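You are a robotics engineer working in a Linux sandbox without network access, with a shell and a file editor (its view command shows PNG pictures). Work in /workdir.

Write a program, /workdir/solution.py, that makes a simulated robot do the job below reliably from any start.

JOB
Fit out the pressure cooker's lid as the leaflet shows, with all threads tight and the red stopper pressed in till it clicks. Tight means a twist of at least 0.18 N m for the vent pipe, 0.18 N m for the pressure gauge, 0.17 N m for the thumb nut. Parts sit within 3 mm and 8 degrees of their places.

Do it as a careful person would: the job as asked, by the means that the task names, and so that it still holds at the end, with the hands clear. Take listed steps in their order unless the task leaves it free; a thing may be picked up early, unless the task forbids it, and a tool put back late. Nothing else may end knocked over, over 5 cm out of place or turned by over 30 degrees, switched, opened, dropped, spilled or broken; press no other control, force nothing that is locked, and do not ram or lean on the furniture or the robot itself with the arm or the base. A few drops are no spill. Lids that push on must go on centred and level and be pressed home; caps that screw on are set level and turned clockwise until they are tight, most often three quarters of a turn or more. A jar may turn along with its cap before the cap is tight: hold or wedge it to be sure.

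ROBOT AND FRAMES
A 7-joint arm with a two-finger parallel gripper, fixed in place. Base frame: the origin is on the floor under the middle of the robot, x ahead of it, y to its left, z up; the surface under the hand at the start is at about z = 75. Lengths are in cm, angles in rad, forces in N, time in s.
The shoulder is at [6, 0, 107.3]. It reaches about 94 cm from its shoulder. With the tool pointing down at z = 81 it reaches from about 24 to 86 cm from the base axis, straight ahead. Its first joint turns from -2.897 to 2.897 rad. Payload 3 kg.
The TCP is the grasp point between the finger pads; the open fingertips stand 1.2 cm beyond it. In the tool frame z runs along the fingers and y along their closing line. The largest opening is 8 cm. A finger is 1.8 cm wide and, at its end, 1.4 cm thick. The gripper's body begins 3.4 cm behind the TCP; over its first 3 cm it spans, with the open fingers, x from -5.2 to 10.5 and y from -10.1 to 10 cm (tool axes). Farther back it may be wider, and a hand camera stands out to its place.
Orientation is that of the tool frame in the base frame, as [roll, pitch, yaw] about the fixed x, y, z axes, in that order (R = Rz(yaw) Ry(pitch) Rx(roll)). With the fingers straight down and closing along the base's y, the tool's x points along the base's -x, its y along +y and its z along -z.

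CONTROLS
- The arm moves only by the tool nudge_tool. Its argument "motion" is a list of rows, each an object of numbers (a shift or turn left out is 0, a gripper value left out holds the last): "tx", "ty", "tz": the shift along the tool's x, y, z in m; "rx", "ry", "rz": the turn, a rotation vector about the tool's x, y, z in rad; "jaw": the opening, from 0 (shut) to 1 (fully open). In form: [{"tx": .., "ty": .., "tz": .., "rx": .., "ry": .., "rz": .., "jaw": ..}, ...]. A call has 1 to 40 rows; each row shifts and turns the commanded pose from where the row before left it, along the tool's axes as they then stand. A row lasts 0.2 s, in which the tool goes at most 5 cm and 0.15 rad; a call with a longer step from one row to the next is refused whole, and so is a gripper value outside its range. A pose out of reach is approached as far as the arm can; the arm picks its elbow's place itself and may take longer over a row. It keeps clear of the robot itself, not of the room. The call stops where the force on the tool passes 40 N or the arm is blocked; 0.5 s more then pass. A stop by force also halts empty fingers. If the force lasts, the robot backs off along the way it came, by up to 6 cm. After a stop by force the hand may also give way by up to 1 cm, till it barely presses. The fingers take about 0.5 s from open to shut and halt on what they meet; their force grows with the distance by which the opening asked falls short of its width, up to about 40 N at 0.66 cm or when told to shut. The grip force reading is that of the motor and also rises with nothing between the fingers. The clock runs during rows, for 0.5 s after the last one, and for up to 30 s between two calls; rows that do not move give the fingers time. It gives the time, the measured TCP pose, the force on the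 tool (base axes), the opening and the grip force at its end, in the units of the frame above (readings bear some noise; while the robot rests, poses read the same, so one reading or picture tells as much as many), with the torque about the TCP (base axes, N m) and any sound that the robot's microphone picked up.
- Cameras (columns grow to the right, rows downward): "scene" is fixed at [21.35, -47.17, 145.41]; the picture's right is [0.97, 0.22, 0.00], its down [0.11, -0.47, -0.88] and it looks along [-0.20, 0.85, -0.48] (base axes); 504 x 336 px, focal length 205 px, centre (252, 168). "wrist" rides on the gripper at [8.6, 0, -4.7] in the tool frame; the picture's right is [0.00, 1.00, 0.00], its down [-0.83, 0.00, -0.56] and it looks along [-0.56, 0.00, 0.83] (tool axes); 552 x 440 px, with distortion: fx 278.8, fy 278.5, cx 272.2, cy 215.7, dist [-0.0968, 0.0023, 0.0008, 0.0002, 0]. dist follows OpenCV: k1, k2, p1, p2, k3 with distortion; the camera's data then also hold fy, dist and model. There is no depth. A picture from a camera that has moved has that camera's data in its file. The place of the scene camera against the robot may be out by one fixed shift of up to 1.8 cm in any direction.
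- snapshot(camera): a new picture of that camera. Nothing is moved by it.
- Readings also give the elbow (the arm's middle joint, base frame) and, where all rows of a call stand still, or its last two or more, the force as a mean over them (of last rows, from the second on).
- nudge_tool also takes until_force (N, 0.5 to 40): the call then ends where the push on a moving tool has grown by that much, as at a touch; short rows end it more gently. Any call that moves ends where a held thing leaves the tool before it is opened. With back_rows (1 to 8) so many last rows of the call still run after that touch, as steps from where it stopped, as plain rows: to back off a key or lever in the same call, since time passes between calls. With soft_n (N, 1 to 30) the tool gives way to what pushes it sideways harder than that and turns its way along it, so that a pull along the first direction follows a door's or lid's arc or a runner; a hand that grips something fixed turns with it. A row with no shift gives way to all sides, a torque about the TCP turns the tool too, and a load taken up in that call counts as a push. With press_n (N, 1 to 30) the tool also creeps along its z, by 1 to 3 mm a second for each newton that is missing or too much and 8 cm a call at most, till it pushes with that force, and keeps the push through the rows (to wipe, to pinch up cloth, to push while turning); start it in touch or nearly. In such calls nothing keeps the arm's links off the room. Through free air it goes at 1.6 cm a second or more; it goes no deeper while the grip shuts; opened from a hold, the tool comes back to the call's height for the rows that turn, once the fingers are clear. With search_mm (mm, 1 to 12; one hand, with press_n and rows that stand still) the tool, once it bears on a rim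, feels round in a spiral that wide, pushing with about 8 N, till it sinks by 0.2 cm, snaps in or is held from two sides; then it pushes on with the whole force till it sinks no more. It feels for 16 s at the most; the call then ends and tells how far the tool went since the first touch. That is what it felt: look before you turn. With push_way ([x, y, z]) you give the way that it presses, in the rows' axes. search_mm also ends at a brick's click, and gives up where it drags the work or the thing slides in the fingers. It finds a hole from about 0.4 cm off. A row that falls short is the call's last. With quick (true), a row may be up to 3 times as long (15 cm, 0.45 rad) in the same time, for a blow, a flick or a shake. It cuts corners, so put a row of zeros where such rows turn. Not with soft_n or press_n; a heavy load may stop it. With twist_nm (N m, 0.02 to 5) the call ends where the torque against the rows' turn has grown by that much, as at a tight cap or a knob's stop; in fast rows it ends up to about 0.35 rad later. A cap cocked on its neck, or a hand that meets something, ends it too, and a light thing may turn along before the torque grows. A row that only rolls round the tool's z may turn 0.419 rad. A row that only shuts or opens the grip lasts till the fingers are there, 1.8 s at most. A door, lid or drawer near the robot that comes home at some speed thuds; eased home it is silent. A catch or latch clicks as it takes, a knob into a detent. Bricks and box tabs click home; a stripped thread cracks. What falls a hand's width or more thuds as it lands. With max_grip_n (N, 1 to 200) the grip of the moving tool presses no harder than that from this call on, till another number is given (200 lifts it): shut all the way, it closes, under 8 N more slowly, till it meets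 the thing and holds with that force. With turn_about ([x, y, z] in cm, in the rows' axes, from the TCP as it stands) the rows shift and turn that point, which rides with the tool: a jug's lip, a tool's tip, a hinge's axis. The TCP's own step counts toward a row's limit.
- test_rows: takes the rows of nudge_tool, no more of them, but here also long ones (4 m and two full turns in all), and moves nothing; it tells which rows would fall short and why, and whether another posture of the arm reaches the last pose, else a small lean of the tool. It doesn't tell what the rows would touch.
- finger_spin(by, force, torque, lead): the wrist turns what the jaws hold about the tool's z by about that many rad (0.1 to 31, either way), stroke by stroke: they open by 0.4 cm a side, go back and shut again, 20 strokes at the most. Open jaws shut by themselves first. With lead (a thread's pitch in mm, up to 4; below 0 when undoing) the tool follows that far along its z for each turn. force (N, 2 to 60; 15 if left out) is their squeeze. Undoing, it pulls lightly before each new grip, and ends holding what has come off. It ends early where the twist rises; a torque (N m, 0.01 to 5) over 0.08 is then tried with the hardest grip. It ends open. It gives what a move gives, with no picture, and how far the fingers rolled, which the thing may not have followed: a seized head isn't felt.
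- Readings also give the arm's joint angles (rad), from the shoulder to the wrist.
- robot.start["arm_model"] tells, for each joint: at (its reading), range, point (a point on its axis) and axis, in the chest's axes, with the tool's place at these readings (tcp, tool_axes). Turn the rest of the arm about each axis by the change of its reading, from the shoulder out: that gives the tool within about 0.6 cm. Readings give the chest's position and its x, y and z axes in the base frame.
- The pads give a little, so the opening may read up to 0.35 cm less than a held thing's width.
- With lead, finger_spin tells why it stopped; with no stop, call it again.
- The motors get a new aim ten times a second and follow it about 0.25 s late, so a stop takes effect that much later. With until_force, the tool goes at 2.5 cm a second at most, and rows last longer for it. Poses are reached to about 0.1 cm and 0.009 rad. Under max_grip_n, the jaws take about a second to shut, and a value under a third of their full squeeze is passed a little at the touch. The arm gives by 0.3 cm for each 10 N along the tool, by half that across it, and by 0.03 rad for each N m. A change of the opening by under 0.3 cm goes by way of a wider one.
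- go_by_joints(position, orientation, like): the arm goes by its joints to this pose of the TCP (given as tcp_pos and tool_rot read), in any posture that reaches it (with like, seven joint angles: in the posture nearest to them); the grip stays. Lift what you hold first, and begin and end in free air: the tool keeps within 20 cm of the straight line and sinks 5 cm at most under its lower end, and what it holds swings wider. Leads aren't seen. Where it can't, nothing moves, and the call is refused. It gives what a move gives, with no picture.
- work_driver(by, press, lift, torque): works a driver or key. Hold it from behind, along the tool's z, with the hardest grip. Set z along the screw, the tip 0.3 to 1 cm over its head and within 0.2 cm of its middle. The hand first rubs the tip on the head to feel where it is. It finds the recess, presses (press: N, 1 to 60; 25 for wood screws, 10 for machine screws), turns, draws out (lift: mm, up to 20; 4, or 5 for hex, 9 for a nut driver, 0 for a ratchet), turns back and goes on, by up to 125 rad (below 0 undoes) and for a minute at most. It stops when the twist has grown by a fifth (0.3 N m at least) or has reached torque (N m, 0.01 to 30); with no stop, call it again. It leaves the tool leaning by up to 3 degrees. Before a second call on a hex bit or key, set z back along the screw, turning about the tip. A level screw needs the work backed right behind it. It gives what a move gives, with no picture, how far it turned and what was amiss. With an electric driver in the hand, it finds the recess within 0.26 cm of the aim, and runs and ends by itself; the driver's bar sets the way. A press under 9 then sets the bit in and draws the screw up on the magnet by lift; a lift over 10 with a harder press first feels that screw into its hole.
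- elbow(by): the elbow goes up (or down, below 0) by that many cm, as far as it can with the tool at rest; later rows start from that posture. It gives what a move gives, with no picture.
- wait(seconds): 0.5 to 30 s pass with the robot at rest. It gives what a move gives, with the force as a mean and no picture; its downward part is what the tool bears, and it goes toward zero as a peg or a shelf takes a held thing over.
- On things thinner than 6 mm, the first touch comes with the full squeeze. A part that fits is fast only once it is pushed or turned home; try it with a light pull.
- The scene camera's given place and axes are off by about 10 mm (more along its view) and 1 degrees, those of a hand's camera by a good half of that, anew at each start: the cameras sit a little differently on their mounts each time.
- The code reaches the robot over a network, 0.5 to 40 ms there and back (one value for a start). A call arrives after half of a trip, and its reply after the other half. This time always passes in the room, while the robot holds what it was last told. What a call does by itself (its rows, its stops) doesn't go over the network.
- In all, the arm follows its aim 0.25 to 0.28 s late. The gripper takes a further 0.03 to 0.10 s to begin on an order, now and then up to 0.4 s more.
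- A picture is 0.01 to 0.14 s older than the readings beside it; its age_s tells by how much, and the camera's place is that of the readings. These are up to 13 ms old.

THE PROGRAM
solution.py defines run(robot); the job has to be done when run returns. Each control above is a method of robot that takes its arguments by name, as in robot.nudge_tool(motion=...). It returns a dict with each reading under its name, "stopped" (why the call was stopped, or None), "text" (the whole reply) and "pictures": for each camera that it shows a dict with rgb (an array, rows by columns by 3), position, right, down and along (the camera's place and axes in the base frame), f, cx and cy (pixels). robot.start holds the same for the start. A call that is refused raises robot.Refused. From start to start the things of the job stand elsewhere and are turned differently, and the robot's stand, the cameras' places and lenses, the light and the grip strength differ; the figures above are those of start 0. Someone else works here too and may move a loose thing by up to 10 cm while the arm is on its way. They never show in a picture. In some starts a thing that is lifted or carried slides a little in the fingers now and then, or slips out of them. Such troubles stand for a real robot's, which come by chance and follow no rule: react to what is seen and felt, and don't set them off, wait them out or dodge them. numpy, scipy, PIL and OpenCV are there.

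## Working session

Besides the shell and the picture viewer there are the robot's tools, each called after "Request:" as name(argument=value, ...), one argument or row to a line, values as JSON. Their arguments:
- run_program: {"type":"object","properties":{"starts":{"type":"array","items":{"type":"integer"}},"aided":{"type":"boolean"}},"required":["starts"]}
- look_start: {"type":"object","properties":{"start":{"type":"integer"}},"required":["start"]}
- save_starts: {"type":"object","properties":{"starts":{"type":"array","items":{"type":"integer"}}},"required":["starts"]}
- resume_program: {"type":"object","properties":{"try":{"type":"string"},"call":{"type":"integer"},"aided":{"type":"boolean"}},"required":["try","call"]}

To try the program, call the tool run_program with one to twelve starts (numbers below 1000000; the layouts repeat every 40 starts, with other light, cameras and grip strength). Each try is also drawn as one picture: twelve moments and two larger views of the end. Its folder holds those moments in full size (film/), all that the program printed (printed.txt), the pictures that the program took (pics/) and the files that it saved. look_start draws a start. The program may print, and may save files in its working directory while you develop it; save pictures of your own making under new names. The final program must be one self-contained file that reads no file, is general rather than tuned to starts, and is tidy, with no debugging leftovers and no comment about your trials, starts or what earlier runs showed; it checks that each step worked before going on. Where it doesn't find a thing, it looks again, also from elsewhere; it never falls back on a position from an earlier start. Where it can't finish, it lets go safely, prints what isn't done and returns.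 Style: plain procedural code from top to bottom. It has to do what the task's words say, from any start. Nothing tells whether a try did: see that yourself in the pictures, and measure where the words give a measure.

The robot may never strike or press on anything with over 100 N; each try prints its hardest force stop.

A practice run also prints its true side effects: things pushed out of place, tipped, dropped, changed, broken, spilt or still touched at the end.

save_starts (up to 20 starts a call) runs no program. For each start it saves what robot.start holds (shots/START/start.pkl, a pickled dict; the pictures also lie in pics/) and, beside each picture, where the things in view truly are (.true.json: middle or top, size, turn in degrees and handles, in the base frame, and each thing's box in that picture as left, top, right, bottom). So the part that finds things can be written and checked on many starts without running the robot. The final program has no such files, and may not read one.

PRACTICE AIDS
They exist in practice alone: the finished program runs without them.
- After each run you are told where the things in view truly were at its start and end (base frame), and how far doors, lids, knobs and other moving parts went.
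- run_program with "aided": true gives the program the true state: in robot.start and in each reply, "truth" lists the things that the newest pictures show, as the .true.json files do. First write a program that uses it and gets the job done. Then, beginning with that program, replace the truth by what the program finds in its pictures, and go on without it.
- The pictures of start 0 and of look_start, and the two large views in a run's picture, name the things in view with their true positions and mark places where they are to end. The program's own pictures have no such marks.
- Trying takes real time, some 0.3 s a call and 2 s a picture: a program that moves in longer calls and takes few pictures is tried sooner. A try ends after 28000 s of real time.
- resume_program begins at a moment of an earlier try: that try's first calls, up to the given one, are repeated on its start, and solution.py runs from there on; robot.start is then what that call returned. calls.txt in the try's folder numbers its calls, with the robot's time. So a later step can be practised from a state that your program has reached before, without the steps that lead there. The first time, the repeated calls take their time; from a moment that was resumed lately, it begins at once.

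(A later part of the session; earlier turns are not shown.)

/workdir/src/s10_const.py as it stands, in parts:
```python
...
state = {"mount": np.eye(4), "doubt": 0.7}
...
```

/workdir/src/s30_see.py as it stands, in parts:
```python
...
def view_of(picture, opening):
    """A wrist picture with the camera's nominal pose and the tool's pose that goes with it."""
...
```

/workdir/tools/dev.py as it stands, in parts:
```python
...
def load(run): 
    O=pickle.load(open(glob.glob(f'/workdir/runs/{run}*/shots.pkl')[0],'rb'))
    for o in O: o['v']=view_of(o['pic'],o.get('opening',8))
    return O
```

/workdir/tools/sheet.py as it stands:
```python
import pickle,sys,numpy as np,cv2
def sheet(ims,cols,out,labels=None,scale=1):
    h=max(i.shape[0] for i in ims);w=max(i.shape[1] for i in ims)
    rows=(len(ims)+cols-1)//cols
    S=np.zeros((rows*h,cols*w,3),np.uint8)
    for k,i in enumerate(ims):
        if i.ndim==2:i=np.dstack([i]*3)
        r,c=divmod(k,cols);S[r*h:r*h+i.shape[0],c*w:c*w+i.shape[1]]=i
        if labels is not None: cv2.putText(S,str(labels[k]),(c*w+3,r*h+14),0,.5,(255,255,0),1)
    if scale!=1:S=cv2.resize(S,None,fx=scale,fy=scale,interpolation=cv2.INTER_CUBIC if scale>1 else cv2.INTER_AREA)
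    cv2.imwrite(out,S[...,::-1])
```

```bash
cd /workdir; ls runs; for d in $(ls -d runs/* | tail -12); do echo $d $(tail -1 $d/log.jsonl | cut -c1-110) $(wc -l < $d/printed.txt); done
```

```text
003_start8
004_start8
005_start8
006_start8
007_start10
008_start10
009_start10
010_start10
011_start1
011_start15
011_start16
011_start20
011_start29
011_start30
011_start34
011_start36
011_start38
011_start5
011_start7
011_start9
runs/011_start1 {"n": 54, "call": "snapshot", "args": {"camera": "wrist"}, "t": 187.4, "cpu": 1.1, "text": "taken", "tag": "ri 0
runs/011_start15 {"n": 54, "call": "snapshot", "args": {"camera": "wrist"}, "t": 188.1, "cpu": 0.9, "text": "taken", "tag": "ri 0
runs/011_start16 {"n": 54, "call": "snapshot", "args": {"camera": "wrist"}, "t": 199.0, "cpu": 1.1, "text": "taken", "tag": "ri 0
runs/011_start20 {"n": 54, "call": "snapshot", "args": {"camera": "wrist"}, "t": 207.8, "cpu": 0.8, "text": "taken", "tag": "ri 0
runs/011_start29 {"n": 54, "call": "snapshot", "args": {"camera": "wrist"}, "t": 197.6, "cpu": 1.1, "text": "taken", "tag": "ri 0
runs/011_start30 {"n": 54, "call": "snapshot", "args": {"camera": "wrist"}, "t": 203.1, "cpu": 1.1, "text": "taken", "tag": "ri 0
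runs/011_start34 {"n": 54, "call": "snapshot", "args": {"camera": "wrist"}, "t": 201.5, "cpu": 1.1, "text": "taken", "tag": "ri 0
runs/011_start36 {"n": 54, "call": "snapshot", "args": {"camera": "wrist"}, "t": 183.1, "cpu": 0.9, "text": "taken", "tag": "ri 0
runs/011_start38 {"n": 54, "call": "snapshot", "args": {"camera": "wrist"}, "t": 198.5, "cpu": 1.0, "text": "taken", "tag": "ri 0
runs/011_start5 {"n": 54, "call": "snapshot", "args": {"camera": "wrist"}, "t": 190.9, "cpu": 1.0, "text": "taken", "tag": "ri 0
runs/011_start7 {"n": 54, "call": "snapshot", "args": {"camera": "wrist"}, "t": 193.6, "cpu": 0.9, "text": "taken", "tag": "ri 0
runs/011_start9 {"n": 54, "call": "snapshot", "args": {"camera": "wrist"}, "t": 207.8, "cpu": 1.0, "text": "taken", "tag": "ri 0
```

```bash
cd /workdir; ls; ls src tools runs; wc -l src/*; cat src/s10_const.py src/s20_shapes.py src/s25_models.py
```

```text
pics
runs
shots
solution.py
src
start0
tools
v
runs:
003_start8
004_start8
005_start8
006_start8
007_start10
008_start10
009_start10
010_start10
011_start1
011_start15
011_start16
011_start20
011_start29
011_start30
011_start34
011_start36
011_start38
011_start5
011_start7
011_start9

src:
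s10_const.py
s20_shapes.py
s25_models.py
s30_see.py
s40_arm.py

tools:
base.py
cam.py
dev.py
exp.py
g1.py
g2.py
geo.py
logger.py
sheet.py
truth.py
   17 src/s10_const.py
  129 src/s20_shapes.py
   46 src/s25_models.py
  150 src/s30_see.py
  102 src/s40_arm.py
  444 total
import cv2
import numpy as np
from scipy import ndimage
from scipy.spatial.transform import Rotation

UP = np.array([0.0, 0.0, 1.0])
CAMERA_ON_TOOL = np.array([[0, -0.8266, -0.5628, 8.57], [1, 0, 0, 0], [0, -0.5628, 0.8266, -4.72], [0, 0, 0, 1]])
MOUNT_SPREAD = [0.5, 0.5, 0.8, 0.015, 0.015, 0.015]
FINGER_HALF = 0.95
FINGER_BOXES = [(0, 1.4, -0.85, 1.0), (0.7, 2.1, -1.7, -0.85), (1.3, 2.8, -3.5, -1.7)]
PALM_BOX = [[-2.1, -10.2, -9.5], [2.1, 10.2, -3.4]]
RAY_STEPS = np.concatenate([[0.06, 0.14], np.arange(0.25, 2, 0.22), np.arange(2, 7, 0.45)])
EDGE_FLOOR = 3.0
state = {"mount": np.eye(4), "doubt": 0.7}
CAMERA_SLOPE = np.arctan2(0.8266, 0.5628)
WRIST_MIDDLE = 0.785
WIDEST = 8.0


# ---------------------------------------------------------------- poses and shapes

def pose_of(axes, place):
    pose = np.eye(4)
    pose[:3, :3], pose[:3, 3] = axes, place
    return pose


def turn(vector):
    return cv2.Rodrigues(np.asarray(vector, float))[0]


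def turn_between(a, b):
    """The smallest turn that takes the unit vector a to b."""
    axis = np.cross(a, b)
    if np.linalg.norm(axis) < 1e-9:
        return np.eye(3) if a @ b > 0 else turn(np.pi * unit(np.cross(a, [0.6, 0.8, 0.01])))
    return turn(unit(axis) * np.arctan2(np.linalg.norm(axis), a @ b))


def unit(vector):
    return vector / (np.linalg.norm(vector, axis=-1, keepdims=True) + 1e-12)


def wrap(angle):
    return (angle + np.pi) % (2 * np.pi) - np.pi


def upright(place, yaw=0.0):
    return pose_of(turn([0, 0, yaw]), place)


def yaw_of(pose):
    return np.arctan2(pose[1, 0], pose[0, 0])


def tilt_of(pose):
    return np.arccos(np.clip(pose[2, 2], -1, 1))


def outof(pose, points):
    return np.asarray(points, float) @ pose[:3, :3].T + pose[:3, 3]


def into(pose, points):
    return (np.asarray(points, float) - pose[:3, 3]) @ pose[:3, :3]


def body(profile, at=(0, 0), half=(0, 0), solid=True, gap=0.17):
    """A profile of (radius, height) points swept round a rectangle of the given half sides."""
    profile, at, half = np.array(profile, float), np.array(at, float), np.array(half, float)
    steps = np.diff(profile, axis=0)
    normals = unit(np.column_stack([steps[:, 1], -steps[:, 0]]))
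    rims = []
    for i in range(1, len(profile) - 1):
        radius, height = profile[i]
        count = 4 * int(np.clip(round(radius * np.pi / 2 / gap), 3, 50))
        angles = (np.arange(count) + 0.5) * 2 * np.pi / count
        out = np.column_stack([np.cos(angles), np.sin(angles)])
        base = np.sign(out) * half
        for k in np.flatnonzero(half):
            count = int(half[k] / gap) + 1
            along = np.outer(np.linspace(-1, 1, count + 2)[1:-1], half * np.eye(2)[k])
            for side in (np.eye(2)[1 - k], -np.eye(2)[1 - k]):
                out = np.vstack([out, np.tile(side, (count, 1))])
                base = np.vstack([base, along + side * half])
        before, after = normals[i - 1], normals[i]
        convex = before[0] * after[1] - before[1] * after[0] > 0
        fixed = [height, *before, *after, convex, before @ after < 0.95 and
                 min(np.linalg.norm(steps[i - 1:i + 1], axis=1)) > 0.25]
        rims.append(np.column_stack([at + base + radius * out, out, np.tile(fixed, (len(out), 1))]))
    walls = [(*(profile[i] + steps[i] * t), *normals[i], *steps[i]) for i in range(len(steps))
             if steps[i, 1] > 0.25
             for t in np.linspace(0, 1, int(steps[i, 1] / gap) + 3)[1:-1]]
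    rising = np.flatnonzero(steps[:, 1] > 0)
    outer = np.vstack([profile[[i, i + 1]] for i in rising]) if solid else None
    return {"at": at, "half": half, "rims": np.vstack(rims), "outer": outer,
            "walls": np.array(walls).reshape(-1, 6)}


def hole(radius, height, at=(0, 0)):
    return body([(radius + 1, height), (radius, height), (radius, height - 1)], at, solid=False, gap=0.12)


def inside(shape, points, grow=0.0):
    """Which of the points (in the shape's own frame) lie within it."""
    hit = np.zeros(points.shape[:-1], bool)
    for part in shape:
        if part["outer"] is None:
            continue
        radii, heights = part["outer"].T
        near = (points[..., 2] > heights[0] - grow) & (points[..., 2] < heights[-1] + grow)
        some = points[near]
        off = np.maximum(np.abs(some[:, :2] - part["at"]) - part["half"], 0)
        hit[near] |= np.hypot(*off.T) < np.interp(some[:, 2], heights, radii) + grow
    return hit


def edges_of(shape, eye):
    """All edge points of a shape with their directions, and which of them show from the eye."""
    points, ways, shown = [], [], []
    for part in shape:
        rims, walls = part["rims"], part["walls"]
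        point, out = rims[:, [0, 1, 4]], rims[:, 2:4]
        sight = eye - point
        level = np.sum(sight[:, :2] * out, axis=1)
        first = rims[:, 5] * level + rims[:, 6] * sight[:, 2] > 0
        second = rims[:, 7] * level + rims[:, 8] * sight[:, 2] > 0
        points.append(point)
        ways.append(np.column_stack([-out[:, 1], out[:, 0], np.zeros(len(out))]))
        shown.append((first != second) & (rims[:, 9] > 0) | first & second & (rims[:, 10] > 0))
        radius, height, across, up, widen, rise = walls.T
        for side in (1, -1):
            corner = np.tile(part["at"], (len(walls), 1))
            for _ in range(2):
                sight = eye[:2] - corner
                cosine = (radius - up * (eye[2] - height) / across) / (np.hypot(*sight.T) + 1e-9)
                angle = np.arctan2(sight[:, 1], sight[:, 0]) + side * np.arccos(np.clip(cosine, -1, 1))
                out = np.column_stack([np.cos(angle), np.sin(angle)])
                corner = part["at"] + np.sign(out) * part["half"]
            points.append(np.column_stack([corner + radius[:, None] * out, height]))
            ways.append(unit(np.column_stack([widen[:, None] * out, rise])))
            shown.append(np.abs(cosine) < 0.97)
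    points, ways, shown = np.vstack(points), np.vstack(ways), np.concatenate(shown)
    rays = points[shown, None] + unit(eye - points[shown])[:, None] * RAY_STEPS[:, None]
    shown[shown] = ~inside(shape, rays, -0.015).any(axis=1)
    return points, ways, shown


def peg(radius, low, high, at=(0, 0), gap=0.17):
    return body([(radius + 1, low), (radius, low), (radius, high), (0, high)], at, gap=gap)


def socket(radius, bore, low, high, at):
    return body([(radius + 1, low), (radius, low), (radius, high), (bore, high), (bore, low)], at)


def block(half_x, half_y, low, high, at=(0, 0), gap=0.5):
    return body([(0, low), (0.02, low), (0.02, high), (0, high)], at, (half_x - 0.02, half_y - 0.02), gap=gap)


def mushroom(stem, head, neck, height, bevel, gap):
    return body([(0, 0), (stem - 0.1, 0), (stem, 0.1), (stem, neck), (head, neck), (head, height - bevel),
                 (head - bevel, height), (0, height)], gap=gap)


def strip(radius, height):
    return [body([(0, 0), (radius, 0), (radius, height), (0, height)], half=(STUD_X, 0), gap=0.3),
            hole(0.35, height, (-STUD_X, 0)), hole(0.35, height, (STUD_X, 0))]


# The lid's frame lies in the middle of its flat top, with y toward the two threaded bosses.
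VENT, DIAL, RELIEF, LOCK = (-6.2, 5.8), (6.2, 5.8), (-5.0, -7.2), (5.0, -7.2)
STUD_X, STUD_Y = 6.2, -1.0
LID_DISH = [body([(0, -3.8), (16.4, -3.8), (16.4, -2.2), (12.2, 0), (0, 0)], gap=0.6)]
LID_FITTINGS = ([body([(2.5, 0), (1.3, 0), (1.3, 0.38), (0.49, 0.38), (0.49, 1.88), (0, 1.88)], at) for at in (VENT, DIAL)]
                + [peg(0.29, 0, 3.0, (x, STUD_Y)) for x in (-STUD_X, STUD_X)]
                + [socket(1.2, 0.72, 0, 1.12, RELIEF), socket(0.95, 0.52, 0, 2.02, LOCK)])

# Each part's frame lies in the middle of its foot, with z up along its axis.
SHAPES = {
    "washer": [body([(0.58, 0), (0.6, 0), (1.3, 0), (1.3, 0.6), (0.58, 0.6), (0.58, 0)])],
    "vent pipe": [body([(0, 0), (1.32, 0), (1.32, 1.55), (0.4, 1.55), (0.4, 3.68), (0.28, 3.8), (0, 3.8)], gap=0.14)],
    "gauge": [mushroom(1.1, 2.39, 1.93, 3.4, 0.21, 0.22)],
    "stopper": [mushroom(0.59, 1.04, 1.1, 2.2, 0.1, 0.13)],
    "lock pin": [mushroom(0.39, 0.79, 2.1, 3.3, 0.08, 0.12)],
    "heat shield": strip(1.58, 0.8),
    "handle": strip(1.28, 0.9) + [block(0.47, 0.8, 0.9, 3.5, (x, 0), 0.3) for x in (-2.7, 2.7)]
    + [body([(0, 3.5), (0.2, 3.5), (0.34, 3.64), (0.34, 4.79), (0.2, 4.93), (0, 4.93)], half=(2.91, 0.72), gap=0.3)],
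    "thumb nut": [body([(0.32, 1), (0.32, 0), (1.15, 0), (1.15, 1.4), (0.32, 1.4), (0.32, 0.4)], gap=0.14)],
    "weight": [body([(0, 0), (1.6, 0), (1.6, 2.81), (1.41, 3.0), (0, 3.0)]),
               body([(1.9, 1.6), (1.6, 1.85), (1.62, 2.8)], solid=False)],
}
```

```bash
cd /workdir; cat src/s30_see.py src/s40_arm.py; cat tools/dev.py tools/logger.py
```

```text
# ---------------------------------------------------------------- pictures

def view_of(picture, opening):
    """A wrist picture with the camera's nominal pose and the tool's pose that goes with it."""
    left, _, right = np.linalg.svd(np.column_stack([picture[k] for k in ("right", "down", "along")]))
    nominal = pose_of(left @ right, picture["position"])
    return {"image": cv2.GaussianBlur(picture["rgb"].astype(np.float32), (0, 0), 0.6),
            "nominal": nominal, "tool": nominal @ np.linalg.inv(CAMERA_ON_TOOL), "opening": opening,
            "focal": np.array([picture["f"], picture.get("fy", picture["f"])]),
            "centre": np.array([picture["cx"], picture["cy"]]),
            "lens": np.array(picture.get("dist", np.zeros(5)), float)}


def camera_of(view):
    return view["nominal"] @ state["mount"]


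def to_pixels(view, local):
    """Pixels of points in the camera's frame; points out of sight land far outside the picture."""
    depth = np.maximum(local[..., 2], 1e-3)
    x, y = local[..., 0] / depth, local[..., 1] / depth
    r2 = np.minimum(x * x + y * y, 3.0)
    k1, k2, p1, p2, k3 = view["lens"]
    gain = 1 + r2 * (k1 + r2 * (k2 + r2 * k3))
    bent = np.stack([x * gain + 2 * p1 * x * y + p2 * (r2 + 2 * x * x),
                     y * gain + 2 * p2 * x * y + p1 * (r2 + 2 * y * y)], axis=-1)
    return np.clip(bent * view["focal"] + view["centre"], -5000, 5000)


def project(view, points):
    return to_pixels(view, into(camera_of(view), points))


def rays_of(view, pixels):
    matrix = np.array([[view["focal"][0], 0, view["centre"][0]], [0, view["focal"][1], view["centre"][1]], [0, 0, 1]])
    flat = cv2.undistortPoints(np.asarray(pixels, float).reshape(-1, 1, 2), matrix, view["lens"])[:, 0]
    return unit(np.column_stack([flat, np.ones(len(flat))])) @ camera_of(view)[:3, :3].T


def sample(image, pixels):
    """The picture's values at an array of pixels of any shape."""
    flat = pixels.reshape(-1, 2).astype(np.float32)
    padded = np.zeros((len(flat) // 1024 + 1, 1024, 2), np.float32)
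    padded.reshape(-1, 2)[:len(flat)] = flat
    values = cv2.remap(image, padded, None, cv2.INTER_LINEAR, borderMode=cv2.BORDER_REPLICATE)
    return values.reshape(-1, *image.shape[2:])[:len(flat)].reshape(pixels.shape[:-1] + image.shape[2:])


def finger_boxes(opening):
    boxes = []
    for near, far, low, high in FINGER_BOXES:
        for side in (1, -1):
            y = sorted([side * (opening / 2 + near), side * (opening / 2 + far)])
            boxes.append([[-FINGER_HALF, y[0], low], [FINGER_HALF, y[1], high]])
    return np.array(boxes)


def in_sight(view, points):
    """Which points lie in the picture with no finger, hand or held thing before them."""
    height, width = view["image"].shape[:2]
    pixels = project(view, points)
    clear = np.all((pixels > 3) & (pixels < [width - 4, height - 4]), axis=1)
    eye = into(view["tool"], camera_of(view)[:3, 3])
    ways = into(view["tool"], points) - eye + 1e-9
    boxes = np.concatenate([finger_boxes(view["opening"]), [PALM_BOX], view.get("held", np.zeros((0, 2, 3)))])
    boxes = boxes + np.array([[-1], [1]]) * state["doubt"]
    crossings = (boxes[None] - eye) / ways[:, None, None]
    enter, leave = crossings.min(axis=2).max(axis=2), crossings.max(axis=2).min(axis=2)
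    return clear & ~np.any((enter < leave) & (enter < 1) & (leave > 0), axis=1)


def outline(shape, pose, view, blockers=()):
    """The edge points that a view should show: places, pixels and normals in the picture."""
    eye = camera_of(view)[:3, 3]
    points, ways, shown = edges_of(shape, into(pose, eye))
    points, ways = outof(pose, points[shown]), ways[shown] @ pose[:3, :3].T
    keep = in_sight(view, points)
    for other, other_pose in blockers:
        rays = points[:, None] + unit(eye - points)[:, None] * RAY_STEPS[:, None]
        keep &= ~inside(other, into(other_pose, rays), 0.05).any(axis=1)
    points, ways = points[keep], ways[keep]
    pixels = project(view, points)
    along = unit(project(view, points + 0.02 * ways) - pixels)
    return points, pixels, np.column_stack([along[:, 1], -along[:, 0]])


def find_edges(view, pixels, normals, reach):
    """For each point the offset (pixels) of the likeliest edge along its normal, and that edge's weight."""
    offsets = np.arange(-reach - 1.5, reach + 1.6, 0.5)
    along = np.column_stack([-normals[:, 1], normals[:, 0]])
    grid = (pixels[:, None, None] + offsets[:, None, None] * normals[:, None, None]
            + np.array([-1.0, 0, 1])[:, None] * along[:, None, None])
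    values = sample(view["image"], grid)
    across = np.linalg.norm((values[:, 3:] - values[:, :-3]).mean(axis=2), axis=-1) / 1.5
    lengthwise = np.linalg.norm(values[:, 1:-2, 2] + values[:, 2:-1, 2] - values[:, 1:-2, 0] - values[:, 2:-1, 0], axis=-1) / 4
    places = offsets[1:-2] + 0.25
    left, middle, right = across[:, :-2], across[:, 1:-1], across[:, 2:]
    weight = middle ** 2 / (middle ** 2 + 2 * lengthwise[:, 1:-1] ** 2 + EDGE_FLOOR ** 2)
    merit = (middle >= left) * (middle > right) * weight * np.sqrt(middle) * np.exp(-(places[1:-1] / reach) ** 2)
    best = np.arange(len(pixels)), merit.argmax(axis=1)
    shift = 0.25 * (left[best] - right[best]) / np.minimum(left[best] - 2 * middle[best] + right[best], -1e-6)
    return places[1:-1][best[1]] + np.clip(shift, -0.25, 0.25), weight[best] * (merit[best] > 0)


def shifted(pose, step):
    return pose_of(turn(step[3:]) @ pose[:3, :3], pose[:3, 3] + step[:3])


def edge_equations(shape, pose, view, reach, blockers):
    """Edge offsets, their weights, and their slopes against the thing's pose and the camera's mount."""
    points, pixels, normals = outline(shape, pose, view, blockers)
    if len(points) < 4:
        return np.zeros(0), np.zeros(0), np.zeros((0, 12))
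    offset, weight = find_edges(view, pixels, normals, reach)
    camera = camera_of(view)
    local = into(camera, points)
    slope = np.column_stack([np.sum((to_pixels(view, local + 1e-3 * axis) - pixels) * normals, axis=1) * 1e3
                             for axis in np.eye(3)])
    world = slope @ camera[:3, :3].T
    return offset, weight, np.hstack([world, np.cross(points - pose[:3, 3], world), -slope, -np.cross(local, slope)])


def fit(shape, pose, views, spread, reaches=(5, 4, 3, 2, 2), blockers=(), mount=False, axes=np.eye(3)):
    """Move a shape till its edges lie on those of the views; gives the pose and the share of edges met.

    spread holds how far it may shift along and turn about the given axes. With mount, the camera's
    seat on the hand is fitted too."""
    count = 12 if mount else 6
    frame = np.kron(np.eye(2), axes)
    prior = np.zeros((12, 12))
    prior[:6, :6] = frame @ np.diag(np.square(spread) ** -1.0) @ frame.T
    prior[6:, 6:] = np.diag(np.square(MOUNT_SPREAD) ** -1.0)
    prior, moved, support = prior[:count, :count], np.zeros(count), 0.0
    for reach in reaches:
        found = [edge_equations(shape, pose, view, reach, blockers) for view in views]
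        offset, weight, slopes = (np.concatenate(column) for column in zip(*found))
        if len(offset) < 8:
            return pose, 0.0
        slopes, step = slopes[:, :count], np.zeros(count)
        for scale in (0.6, 0.4, 0.25, 0.25):
            trust = weight / (1 + ((offset - slopes @ step) / (scale * reach)) ** 2) ** 2
            step = np.linalg.solve(slopes.T @ (slopes * trust[:, None]) + prior,
                                   slopes.T @ (trust * offset) - prior @ moved)
        support = np.mean(weight * np.exp(-((offset - slopes @ step) / 1.2) ** 2))
        pose, moved = shifted(pose, step[:6]), moved + step
        if mount:
            state["mount"] = state["mount"] @ pose_of(turn(step[9:]), step[6:9])
    return pose, support


# ---------------------------------------------------------------- the arm

def act(robot, control, **arguments):
    """Run a control and note its readings."""
    reply = getattr(robot, control)(**arguments)
    note(reply)
    return reply


def note(reply):
    state["tool"] = pose_of(Rotation.from_euler("xyz", reply["tool_rot"]).as_matrix(), reply["tcp_pos"])
    state["opening"], state["joints"] = reply["opening"], np.array(reply["joint angles"])


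def bearing_of(place):
    return np.arctan2(place[1] - state["shoulder"][1], place[0] - state["shoulder"][0])


def range_of(place):
    return np.hypot(*(np.asarray(place)[:2] - state["shoulder"][:2]))


def around(bearing, distance, height):
    return np.array([*(state["shoulder"][:2] + distance * heading(bearing)[:2]), height])


def heading(yaw):
    return np.array([np.cos(yaw), np.sin(yaw), 0.0])


def hand_down(place, yaw):
    """The tool pointing down, with its camera looking along the yaw."""
    return pose_of(turn([0, 0, yaw]) @ np.diag([-1.0, 1, -1]), place)


def aim_camera(target, yaw, distance, slope):
    """The tool's pose from which the camera looks at the target, along the yaw and down by the slope."""
    axes = turn([0, 0, yaw]) @ turn([0, slope - CAMERA_SLOPE, 0]) @ np.diag([-1.0, 1, -1])
    eye = target + distance * (np.sin(slope) * UP - np.cos(slope) * heading(yaw))
    return pose_of(axes, eye - axes @ CAMERA_ON_TOOL[:3, 3])


def lean_and_yaw(pose):
    """A tool's orientation as a lean from straight down and a yaw within the wrist's travel."""
    lean = turn_between(-UP, pose[:3, 2])
    ahead = -lean.T @ pose[:3, 0]
    middle = bearing_of(pose[:3, 3]) + WRIST_MIDDLE
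    return cv2.Rodrigues(lean)[0].ravel(), middle + wrap(np.arctan2(ahead[1], ahead[0]) - middle)


def line_of(start, goal, step=3.5):
    """Poses from start to goal that keep off the robot's stand and unwind the wrist the right way."""
    (lean0, yaw0), (lean1, yaw1) = lean_and_yaw(start), lean_and_yaw(goal)
    shift = goal[:3, 3] - start[:3, 3]
    swing = np.hypot(np.linalg.norm(lean1 - lean0), yaw1 - yaw0)
    count = int(max(np.linalg.norm(shift) / step, swing / 0.11)) + 1
    nearest = min(36.0, range_of(start[:3, 3]), range_of(goal[:3, 3]))
    poses = []
    for t in np.arange(1, count + 1) / count:
        place = start[:3, 3] + t * shift
        place = around(bearing_of(place), max(range_of(place), nearest - 0.05), place[2])
        axes = turn(lean0 + t * (lean1 - lean0)) @ hand_down(place, yaw0 + t * (yaw1 - yaw0))[:3, :3]
        poses.append(pose_of(axes, place))
    return poses


def follow(robot, poses, opening=None, **options):
    """Take the tool through the poses; gives the last reply."""
    for first in range(0, len(poses), 40):
        rows = []
        for pose in poses[first:first + 40]:
            step = np.linalg.inv(state["aim"]) @ pose
            values = [*(step[:3, 3] / 100), *cv2.Rodrigues(step[:3, :3])[0].ravel()]
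            rows.append({key: float(value) for key, value in zip(("tx", "ty", "tz", "rx", "ry", "rz"), values)})
            state["aim"] = pose
        if opening is not None:
            rows[0]["jaw"] = float(np.clip(opening / WIDEST, 0, 1))
        reply = act(robot, "nudge_tool", motion=rows, **options)
        if reply["stopped"] or not close_to(state["tool"], state["aim"], 1.0, 0.05):
            state["aim"] = state["tool"]
            break
    return reply


def close_to(pose, other, distance, angle):
    return (np.linalg.norm(pose[:3, 3] - other[:3, 3]) < distance
            and np.linalg.norm(cv2.Rodrigues(pose[:3, :3].T @ other[:3, :3])[0]) < angle)


def move(robot, goal, step=3.5, **options):
    return follow(robot, line_of(state["aim"], goal, step), **options)


def look(robot):
    """Let the arm come to rest and take a picture with the hand's camera."""
    act(robot, "wait", seconds=0.5)
    view = view_of(robot.snapshot(camera="wrist")["pictures"]["wrist"], state["opening"])
    drift = cv2.Rodrigues(state["tool"][:3, :3] @ state["aim"][:3, :3].T)[0].ravel()
    state["aim"] = shifted(state["aim"], 0.5 * np.concatenate([state["tool"][:3, 3] - state["aim"][:3, 3], drift]))
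    return view
import sys,glob,pickle,time
sys.path.insert(0,'/workdir/tools')
from sheet import sheet
for f in sorted(glob.glob('/workdir/src/s*.py')): exec(compile(open(f).read(),f,'exec'))
np.set_printoptions(precision=3,suppress=True,linewidth=160)
def draw(view,items,scale=3,crop=None,gamma=.8):
    im=cv2.resize((255*(view['image']/255)**gamma).astype(np.uint8),None,fx=scale,fy=scale,interpolation=cv2.INTER_CUBIC)
    allp=[]
    for shape,pose in items:
        P,px,n=outline(shape,pose,view);allp.append(px)
        for u in px: cv2.circle(im,tuple(np.round((u+.5)*scale-.5).astype(int).tolist()),0 if scale<3 else 1,(0,255,0) if len(allp)==1 else (255,0,255),-1)
    if crop:
        c=np.vstack(allp) if len(allp) and len(np.vstack(allp)) else project(view,items[0][1][:3,3][None])
        c=((c.min(0)+c.max(0))/2*scale).astype(int)
        im=cv2.getRectSubPix(im,(crop,crop),(float(c[0]),float(c[1])))
    return im
def mountvec(): return np.r_[state['mount'][:3,3],np.degrees(cv2.Rodrigues(state['mount'][:3,:3])[0].ravel())]
def load(run): 
    O=pickle.load(open(glob.glob(f'/workdir/runs/{run}*/shots.pkl')[0],'rb'))
    for o in O: o['v']=view_of(o['pic'],o.get('opening',8))
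    return O


import json as _json, time as _time
class _Log:
    def __init__(self, robot):
        self.r = robot; self.start = robot.start; self.Refused = robot.Refused; self.n = 0; self.t0 = _time.time()
        self.f = open("log.jsonl", "w"); self.truth = robot.start.get("truth")
        self.f.write(_json.dumps(dict(n=0, call="start", text=robot.start["text"], truth=self.truth, arm=robot.start.get("arm_model"))) + "\n")
    def __getattr__(self, name):
        def call(**kw):
            r = getattr(self.r, name)(**kw); self.n += 1
            if "truth" in r: self.truth = r["truth"]
            a = {k: (len(v) if k == "motion" else v) for k, v in kw.items()}
            self.f.write(_json.dumps(dict(n=self.n, call=name, args=a, t=round(_time.time() - self.t0, 1), cpu=round(_time.process_time(), 1), text=r["text"], tag=state.get("tag"), opening=state.get("opening"),
                truth=r.get("truth") if name == "snapshot" else None, mount=state["mount"].tolist() if name == "snapshot" else None), default=lambda o: np.asarray(o).tolist()) + "\n"); self.f.flush()
            return r
        return call
_run = run
def run(robot):
    _run(_Log(robot))
```

```bash
cd /workdir; cat solution.py | sed -n 440,520p; ls runs/011_start1 runs/011_start1/pics | head -70; head -c 2500 runs/011_start1/log.jsonl; cat tools/sheet.py tools/truth.py
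```

```text
    act(robot, "wait", seconds=0.5)
    view = view_of(robot.snapshot(camera="wrist")["pictures"]["wrist"], state["opening"])
    drift = cv2.Rodrigues(state["tool"][:3, :3] @ state["aim"][:3, :3].T)[0].ravel()
    state["aim"] = shifted(state["aim"], 0.5 * np.concatenate([state["tool"][:3, 3] - state["aim"][:3, 3], drift]))
    return view
def run(robot):
    note(robot.start); state['aim']=state['tool']; state['shoulder']=np.array(robot.start['chest position'])+robot.start['arm_model']['point'][0]
    lid=np.array([t for t in robot.start['truth'] if t['name']=='cooker lid'][0]['centre']);lid[2]=79.5
    def go(p,tag):
        for k in range(3):
            r=move(robot,p,opening=8)
            if close_to(state['tool'],p,1,.05):break
            print(tag,'short',r['text'])
        state['tag']=tag;look(robot)
    b=bearing_of(state['tool'][:3,3])
    go(aim_camera(around(b,58,75),b,44,np.radians(65)),'first')
    b=bearing_of(lid)
    for yaw,d,el in ((0,27,66),(-1.6,21,56),(-.5,19,46),(.7,21,62),(1.8,19,48),(3.0,22,60)):
        go(aim_camera(lid,b+yaw,d,np.radians(el)),'lid')
    go(aim_camera(around(b,50,75),b,38,np.radians(70)),'ring')
    for db,r in ((-26,50),(-52,50),(-46,76),(-27,76),(-9,76),(9,76),(27,76),(46,76),(52,50),(26,50)):
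        a=b+np.radians(db)
        go(aim_camera(around(a,r,75),a,38,np.radians(70)),'ring')


import json as _json, time as _time
class _Log:
    def __init__(self, robot):
        self.r = robot; self.start = robot.start; self.Refused = robot.Refused; self.n = 0; self.t0 = _time.time()
        self.f = open("log.jsonl", "w"); self.truth = robot.start.get("truth")
        self.f.write(_json.dumps(dict(n=0, call="start", text=robot.start["text"], truth=self.truth, arm=robot.start.get("arm_model"))) + "\n")
    def __getattr__(self, name):
        def call(**kw):
            r = getattr(self.r, name)(**kw); self.n += 1
            if "truth" in r: self.truth = r["truth"]
            a = {k: (len(v) if k == "motion" else v) for k, v in kw.items()}
            self.f.write(_json.dumps(dict(n=self.n, call=name, args=a, t=round(_time.time() - self.t0, 1), cpu=round(_time.process_time(), 1), text=r["text"], tag=state.get("tag"), opening=state.get("opening"),
                truth=r.get("truth") if name == "snapshot" else None, mount=state["mount"].tolist() if name == "snapshot" else None), default=lambda o: np.asarray(o).tolist()) + "\n"); self.f.flush()
            return r
        return call
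_run = run
def run(robot):
    _run(_Log(robot))
runs/011_start1:
calls.txt
film
film.png
log.jsonl
pics
printed.txt
solution.py

runs/011_start1/pics:
000_scene.json
000_scene.png
000_wrist.json
000_wrist.png
003_wrist.json
003_wrist.png
007_wrist.json
007_wrist.png
010_wrist.json
010_wrist.png
014_wrist.json
014_wrist.png
017_wrist.json
017_wrist.png
021_wrist.json
021_wrist.png
024_wrist.json
024_wrist.png
028_wrist.json
028_wrist.png
031_wrist.json
031_wrist.png
035_wrist.json
035_wrist.png
038_wrist.json
038_wrist.png
042_wrist.json
042_wrist.png
045_wrist.json
045_wrist.png
049_wrist.json
049_wrist.png
052_wrist.json
052_wrist.png
056_wrist.json
056_wrist.png
059_wrist.json
059_wrist.png
063_wrist.json
063_wrist.png
{"n": 0, "call": "start", "text": "clock: 0.0\ntcp_pos: [41.97, 24.37, 107.15]\ntool_rot: [-3.141, 0.0, -3.142]\ncontact_force: [1.0, 1.0, -0.5]\nmoment: [0.0, 0.0, 0.01]\nopening: 8.01\ngrasp_force: 0.0\njoint angles: [0.56, -0.34, 0.031, 2.433, 0.012, 1.049, 0.585]\nelbow: [3.54, -1.29, 139.49]\nchest position: [0.0, -0.01, 107.31]\nchest axes: [[1.0, 0.0, 0.0], [0.0, 1.0, 0.0], [0.0, 0.0, 1.0]]", "truth": [{"name": "cooker lid", "centre": [35.3, 43.3, 78.4], "size": [32.8, 32.8, 6.9], "yaw": -47.0, "tilt": 0, "foot_top_z": [75.0, 81.9]}, {"name": "fibre washer", "centre": [6.1, 61.8, 77.0], "size": [2.6, 2.6, 0.6], "yaw": -46.0, "tilt": 0, "foot_top_z": [76.7, 77.3]}, {"name": "fibre washer", "centre": [12.3, 55.3, 77.0], "size": [2.6, 2.6, 0.6], "yaw": -46.0, "tilt": 0, "foot_top_z": [76.7, 77.3]}, {"name": "valve weight", "centre": [2.7, 65.5, 77.3], "size": [3.2, 3.2, 3.0], "yaw": -124.0, "tilt": 0, "foot_top_z": [75.8, 78.8]}, {"name": "lock pin", "centre": [24.0, 76.7, 77.4], "size": [1.6, 1.6, 3.3], "yaw": -12.0, "tilt": 0, "foot_top_z": [75.8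, 79.1]}, {"name": "heat shield", "centre": [61.2, 18.2, 77.2], "size": [15.6, 3.2, 0.8], "yaw": -44.0, "tilt": 0, "foot_top_z": [76.8, 77.6]}, {"name": "lid handle", "centre": [69.4, 23.5, 78.3], "size": [15.0, 2.6, 5.0], "yaw": -88.0, "tilt": 0, "foot_top_z": [75.8, 80.8]}, {"name": "vent pipe", "centre": [-3.3, 58.3, 76.9], "size": [2.6, 2.6, 3.8], "yaw": -132.0, "tilt": 0, "foot_top_z": [75.0, 78.8]}, {"name": "pressure gauge", "centre": [16.4, 64.3, 77.5], "size": [4.8, 4.8, 3.4], "yaw": -165.0, "tilt": 0, "foot_top_z": [75.8, 79.2]}, {"name": "safety stopper", "centre": [18.5, 84.0, 75.9], "size": [2.1, 2.1, 2.2], "yaw": 128.0, "tilt": 66, "foot_top_z": [74.3, 77.5]}, {"name": "thumb nut", "centre": [54.0, 30.9, 75.7], "size": [2.3, 2.3, 1.4], "yaw": 143.0, "tilt": 0, "foot_top_z": [75.0, 76.4]}, {"name": "thumb nut", "centre": [50.7, 4.3, 75.7], "size": [2.3, 2.3, 1.4], "yaw": 91.0, "tilt": 0, "foot_top_z": [75.0, 76.4]}, {"name": "handle board", "centre": [63.3, 20.4, 76.5], "size": [20.0, 30.0, 3.0], "yaw": -44.0, "tilt": 0, "foot_top_z": [75.0, 78.0]}], "arm": {"at": [0.56112, -0.34034, 0.03211, 2.43299, 0.01239, 1.04912, 0.58521], "range": [[-2.86234, 2.86234], [-1.72788, 1.72788], [-2.86234, 2.86234], [0.10472, 3.03687], [-2.86234, 2.86234], [-0.57596, 3.12414], [-3.64774, 2.07694]], "point": [[6.0, 0.0, 0.0], [6.0, 0.0, 0.0], [-2.93, -5.61, 29.79], [3.51, -1.25, 32.54], [34.63, 19.49, 20.55], [34import pickle,sys,numpy as np,cv2
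def sheet(ims,cols,out,labels=None,scale=1):
    h=max(i.shape[0] for i in ims);w=max(i.shape[1] for i in ims)
    rows=(len(ims)+cols-1)//cols
    S=np.zeros((rows*h,cols*w,3),np.uint8)
    for k,i in enumerate(ims):
        if i.ndim==2:i=np.dstack([i]*3)
        r,c=divmod(k,cols);S[r*h:r*h+i.shape[0],c*w:c*w+i.shape[1]]=i
        if labels is not None: cv2.putText(S,str(labels[k]),(c*w+3,r*h+14),0,.5,(255,255,0),1)
    if scale!=1:S=cv2.resize(S,None,fx=scale,fy=scale,interpolation=cv2.INTER_CUBIC if scale>1 else cv2.INTER_AREA)
    cv2.imwrite(out,S[...,::-1])
import json,pickle,numpy as np
def things(i):
    T={}
    for c in('scene','wrist'):
        for t in json.load(open(f'/workdir/shots/{i}/pics/000_{c}.true.json'))['things']: T[(t['name'],tuple(t['centre']))]=t
    return list(T.values())
```

```bash
cd /workdir; cat runs/011_start1/pics/003_wrist.json; echo; head -1 runs/011_start1/log.jsonl | python -c "
import json,sys
d=json.loads(sys.stdin.readline());print(d['arm'])"
cat > tools/surv.py <<'EOF'
exec(open('/workdir/tools/dev.py').read())
import json
def loadrun(run):
    """views (with tag, truth) of a logged run"""
    L=[json.loads(l) for l in open(f'{run}/log.jsonl')]
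    snaps=[l for l in L if l['call']=='snapshot' and l['args'].get('camera')=='wrist']
    files=sorted(glob.glob(f'{run}/pics/*_wrist.json'))
    V=[];T={}
    for f,l in zip(files,[L[0]]+snaps):
        p=json.load(open(f));p['rgb']=cv2.imread(f[:-4]+'png')[...,::-1].copy()
        v=view_of(p,l.get('opening') or 8.0);v['tag']=l.get('tag','start');v['truth']=l.get('truth') or [];v['rgb']=p['rgb'];v['n']=l['n'];v['mount']=l.get('mount');V.append(v)
        for t in v['truth']: T[(t['name'],tuple(t['centre']))]=t
    arm=L[0]['arm']
    state['shoulder']=np.array([6,0,107.31])
    return V,list(T.values()),arm
STARTS=[1,5,7,9,15,16,20,29,30,34,36,38]
def survey(i): return loadrun(f'/workdir/runs/011_start{i}')
EOF
cat > /tmp/a.py <<'EOF'
exec(open('/workdir/tools/surv.py').read())
V,T,arm=survey(5)
sheet([v['rgb'] for v in V[1:2]+V[8:]],4,'/workdir/v/a.png',scale=.9)
for t in T: print(t)
EOF
export OMP_NUM_THREADS=1 OPENBLAS_NUM_THREADS=1; python /tmp/a.py
```

```text
{"position": [38.48, 22.05, 114.78], "right": [-0.5588, 0.8293, -0.003], "down": [0.7498, 0.5068, 0.4253], "along": [0.3542, 0.2354, -0.905], "f": 278.8, "cx": 272.2, "cy": 215.7, "fy": 278.5, "dist": [-0.0968, 0.0023, 0.0008, 0.0002, 0], "model": "radial", "age_s": 0.022}
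{'at': [0.56112, -0.34034, 0.03211, 2.43299, 0.01239, 1.04912, 0.58521], 'range': [[-2.86234, 2.86234], [-1.72788, 1.72788], [-2.86234, 2.86234], [0.10472, 3.03687], [-2.86234, 2.86234], [-0.57596, 3.12414], [-3.64774, 2.07694]], 'point': [[6.0, 0.0, 0.0], [6.0, 0.0, 0.0], [-2.93, -5.61, 29.79], [3.51, -1.25, 32.54], [34.63, 19.49, 20.55], [34.63, 19.49, 20.55], [41.96, 24.35, 9.85]], 'axis': [[0.0, 0.0, 1.0], [-0.5321, 0.8467, 0.0], [-0.2827, -0.1777, 0.9426], [-0.5576, 0.8301, -0.0107], [0.7226, 0.4789, -0.4985], [-0.5524, 0.8336, 0.0001], [-0.0002, 0.0, -1.0]], 'slides': [False, False, False, False, False, False, False], 'tcp': [41.96, 24.35, -0.15], 'tool_axes': [[-1.0, -0.0001, 0.0002], [-0.0001, 1.0, 0.0], [-0.0002, 0.0, -1.0]]}
{'name': 'cooker lid', 'centre': [46.3, 40.8, 78.4], 'size': [32.8, 32.8, 6.9], 'yaw': -44.0, 'tilt': 0, 'foot_top_z': [75.0, 81.9]}
{'name': 'fibre washer', 'centre': [16.3, 57.3, 77.0], 'size': [2.6, 2.6, 0.6], 'yaw': -45.0, 'tilt': 0, 'foot_top_z': [76.7, 77.3]}
{'name': 'fibre washer', 'centre': [22.6, 50.9, 77.0], 'size': [2.6, 2.6, 0.6], 'yaw': -45.0, 'tilt': 0, 'foot_top_z': [76.7, 77.3]}
{'name': 'valve weight', 'centre': [16.5, 70.0, 76.6], 'size': [3.2, 3.2, 3.0], 'yaw': 42.0, 'tilt': 87, 'foot_top_z': [74.4, 78.7]}
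{'name': 'lock pin', 'centre': [40.8, 81.2, 75.8], 'size': [1.6, 1.6, 3.3], 'yaw': 127.0, 'tilt': 90, 'foot_top_z': [74.7, 76.9]}
{'name': 'heat shield', 'centre': [67.5, 17.3, 77.2], 'size': [15.6, 3.2, 0.8], 'yaw': -45.0, 'tilt': 0, 'foot_top_z': [76.8, 77.6]}
{'name': 'lid handle', 'centre': [79.3, 18.0, 78.3], 'size': [15.0, 2.6, 5.0], 'yaw': 153.0, 'tilt': 0, 'foot_top_z': [75.8, 80.8]}
{'name': 'vent pipe', 'centre': [9.8, 60.5, 77.3], 'size': [2.6, 2.6, 3.8], 'yaw': 59.0, 'tilt': 27, 'foot_top_z': [74.8, 79.7]}
{'name': 'pressure gauge', 'centre': [43.4, 76.8, 76.7], 'size': [4.8, 4.8, 3.4], 'yaw': -62.0, 'tilt': 0, 'foot_top_z': [75.0, 78.4]}
{'name': 'safety stopper', 'centre': [20.5, 42.9, 76.1], 'size': [2.1, 2.1, 2.2], 'yaw': -157.0, 'tilt': 0, 'foot_top_z': [75.0, 77.3]}
{'name': 'thumb nut', 'centre': [71.0, 1.5, 75.7], 'size': [2.3, 2.3, 1.4], 'yaw': -170.0, 'tilt': 0, 'foot_top_z': [75.0, 76.4]}
{'name': 'thumb nut', 'centre': [64.1, 29.3, 76.1], 'size': [2.3, 2.3, 1.4], 'yaw': -17.0, 'tilt': 27, 'foot_top_z': [74.8, 77.4]}
{'name': 'valve board', 'centre': [27.2, 61.9, 76.5], 'size': [20.0, 30.0, 3.0], 'yaw': -45.0, 'tilt': 0, 'foot_top_z': [75.0, 78.0]}
{'name': 'handle board', 'centre': [69.7, 19.4, 76.5], 'size': [20.0, 30.0, 3.0], 'yaw': -45.0, 'tilt': 0, 'foot_top_z': [75.0, 78.0]}
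{'name': 'cooker lid leaflet', 'centre': [74.3, 63.5, 88.3], 'size': [42.0, 19.3, 26.5], 'yaw': -60.0, 'tilt': 0, 'foot_top_z': [75.0, 101.5]}
{'name': 'folded yellow t-shirt', 'centre': [104.1, -6.2, 78.1], 'size': [18.9, 22.9, 2.1], 'yaw': -44.0, 'tilt': 0, 'foot_top_z': [76.8, 79.3]}
{'name': 'folded yellow t-shirt', 'centre': [104.0, -5.7, 76.0], 'size': [18.9, 22.9, 2.1], 'yaw': -46.0, 'tilt': 0, 'foot_top_z': [74.8, 77.2]}
```

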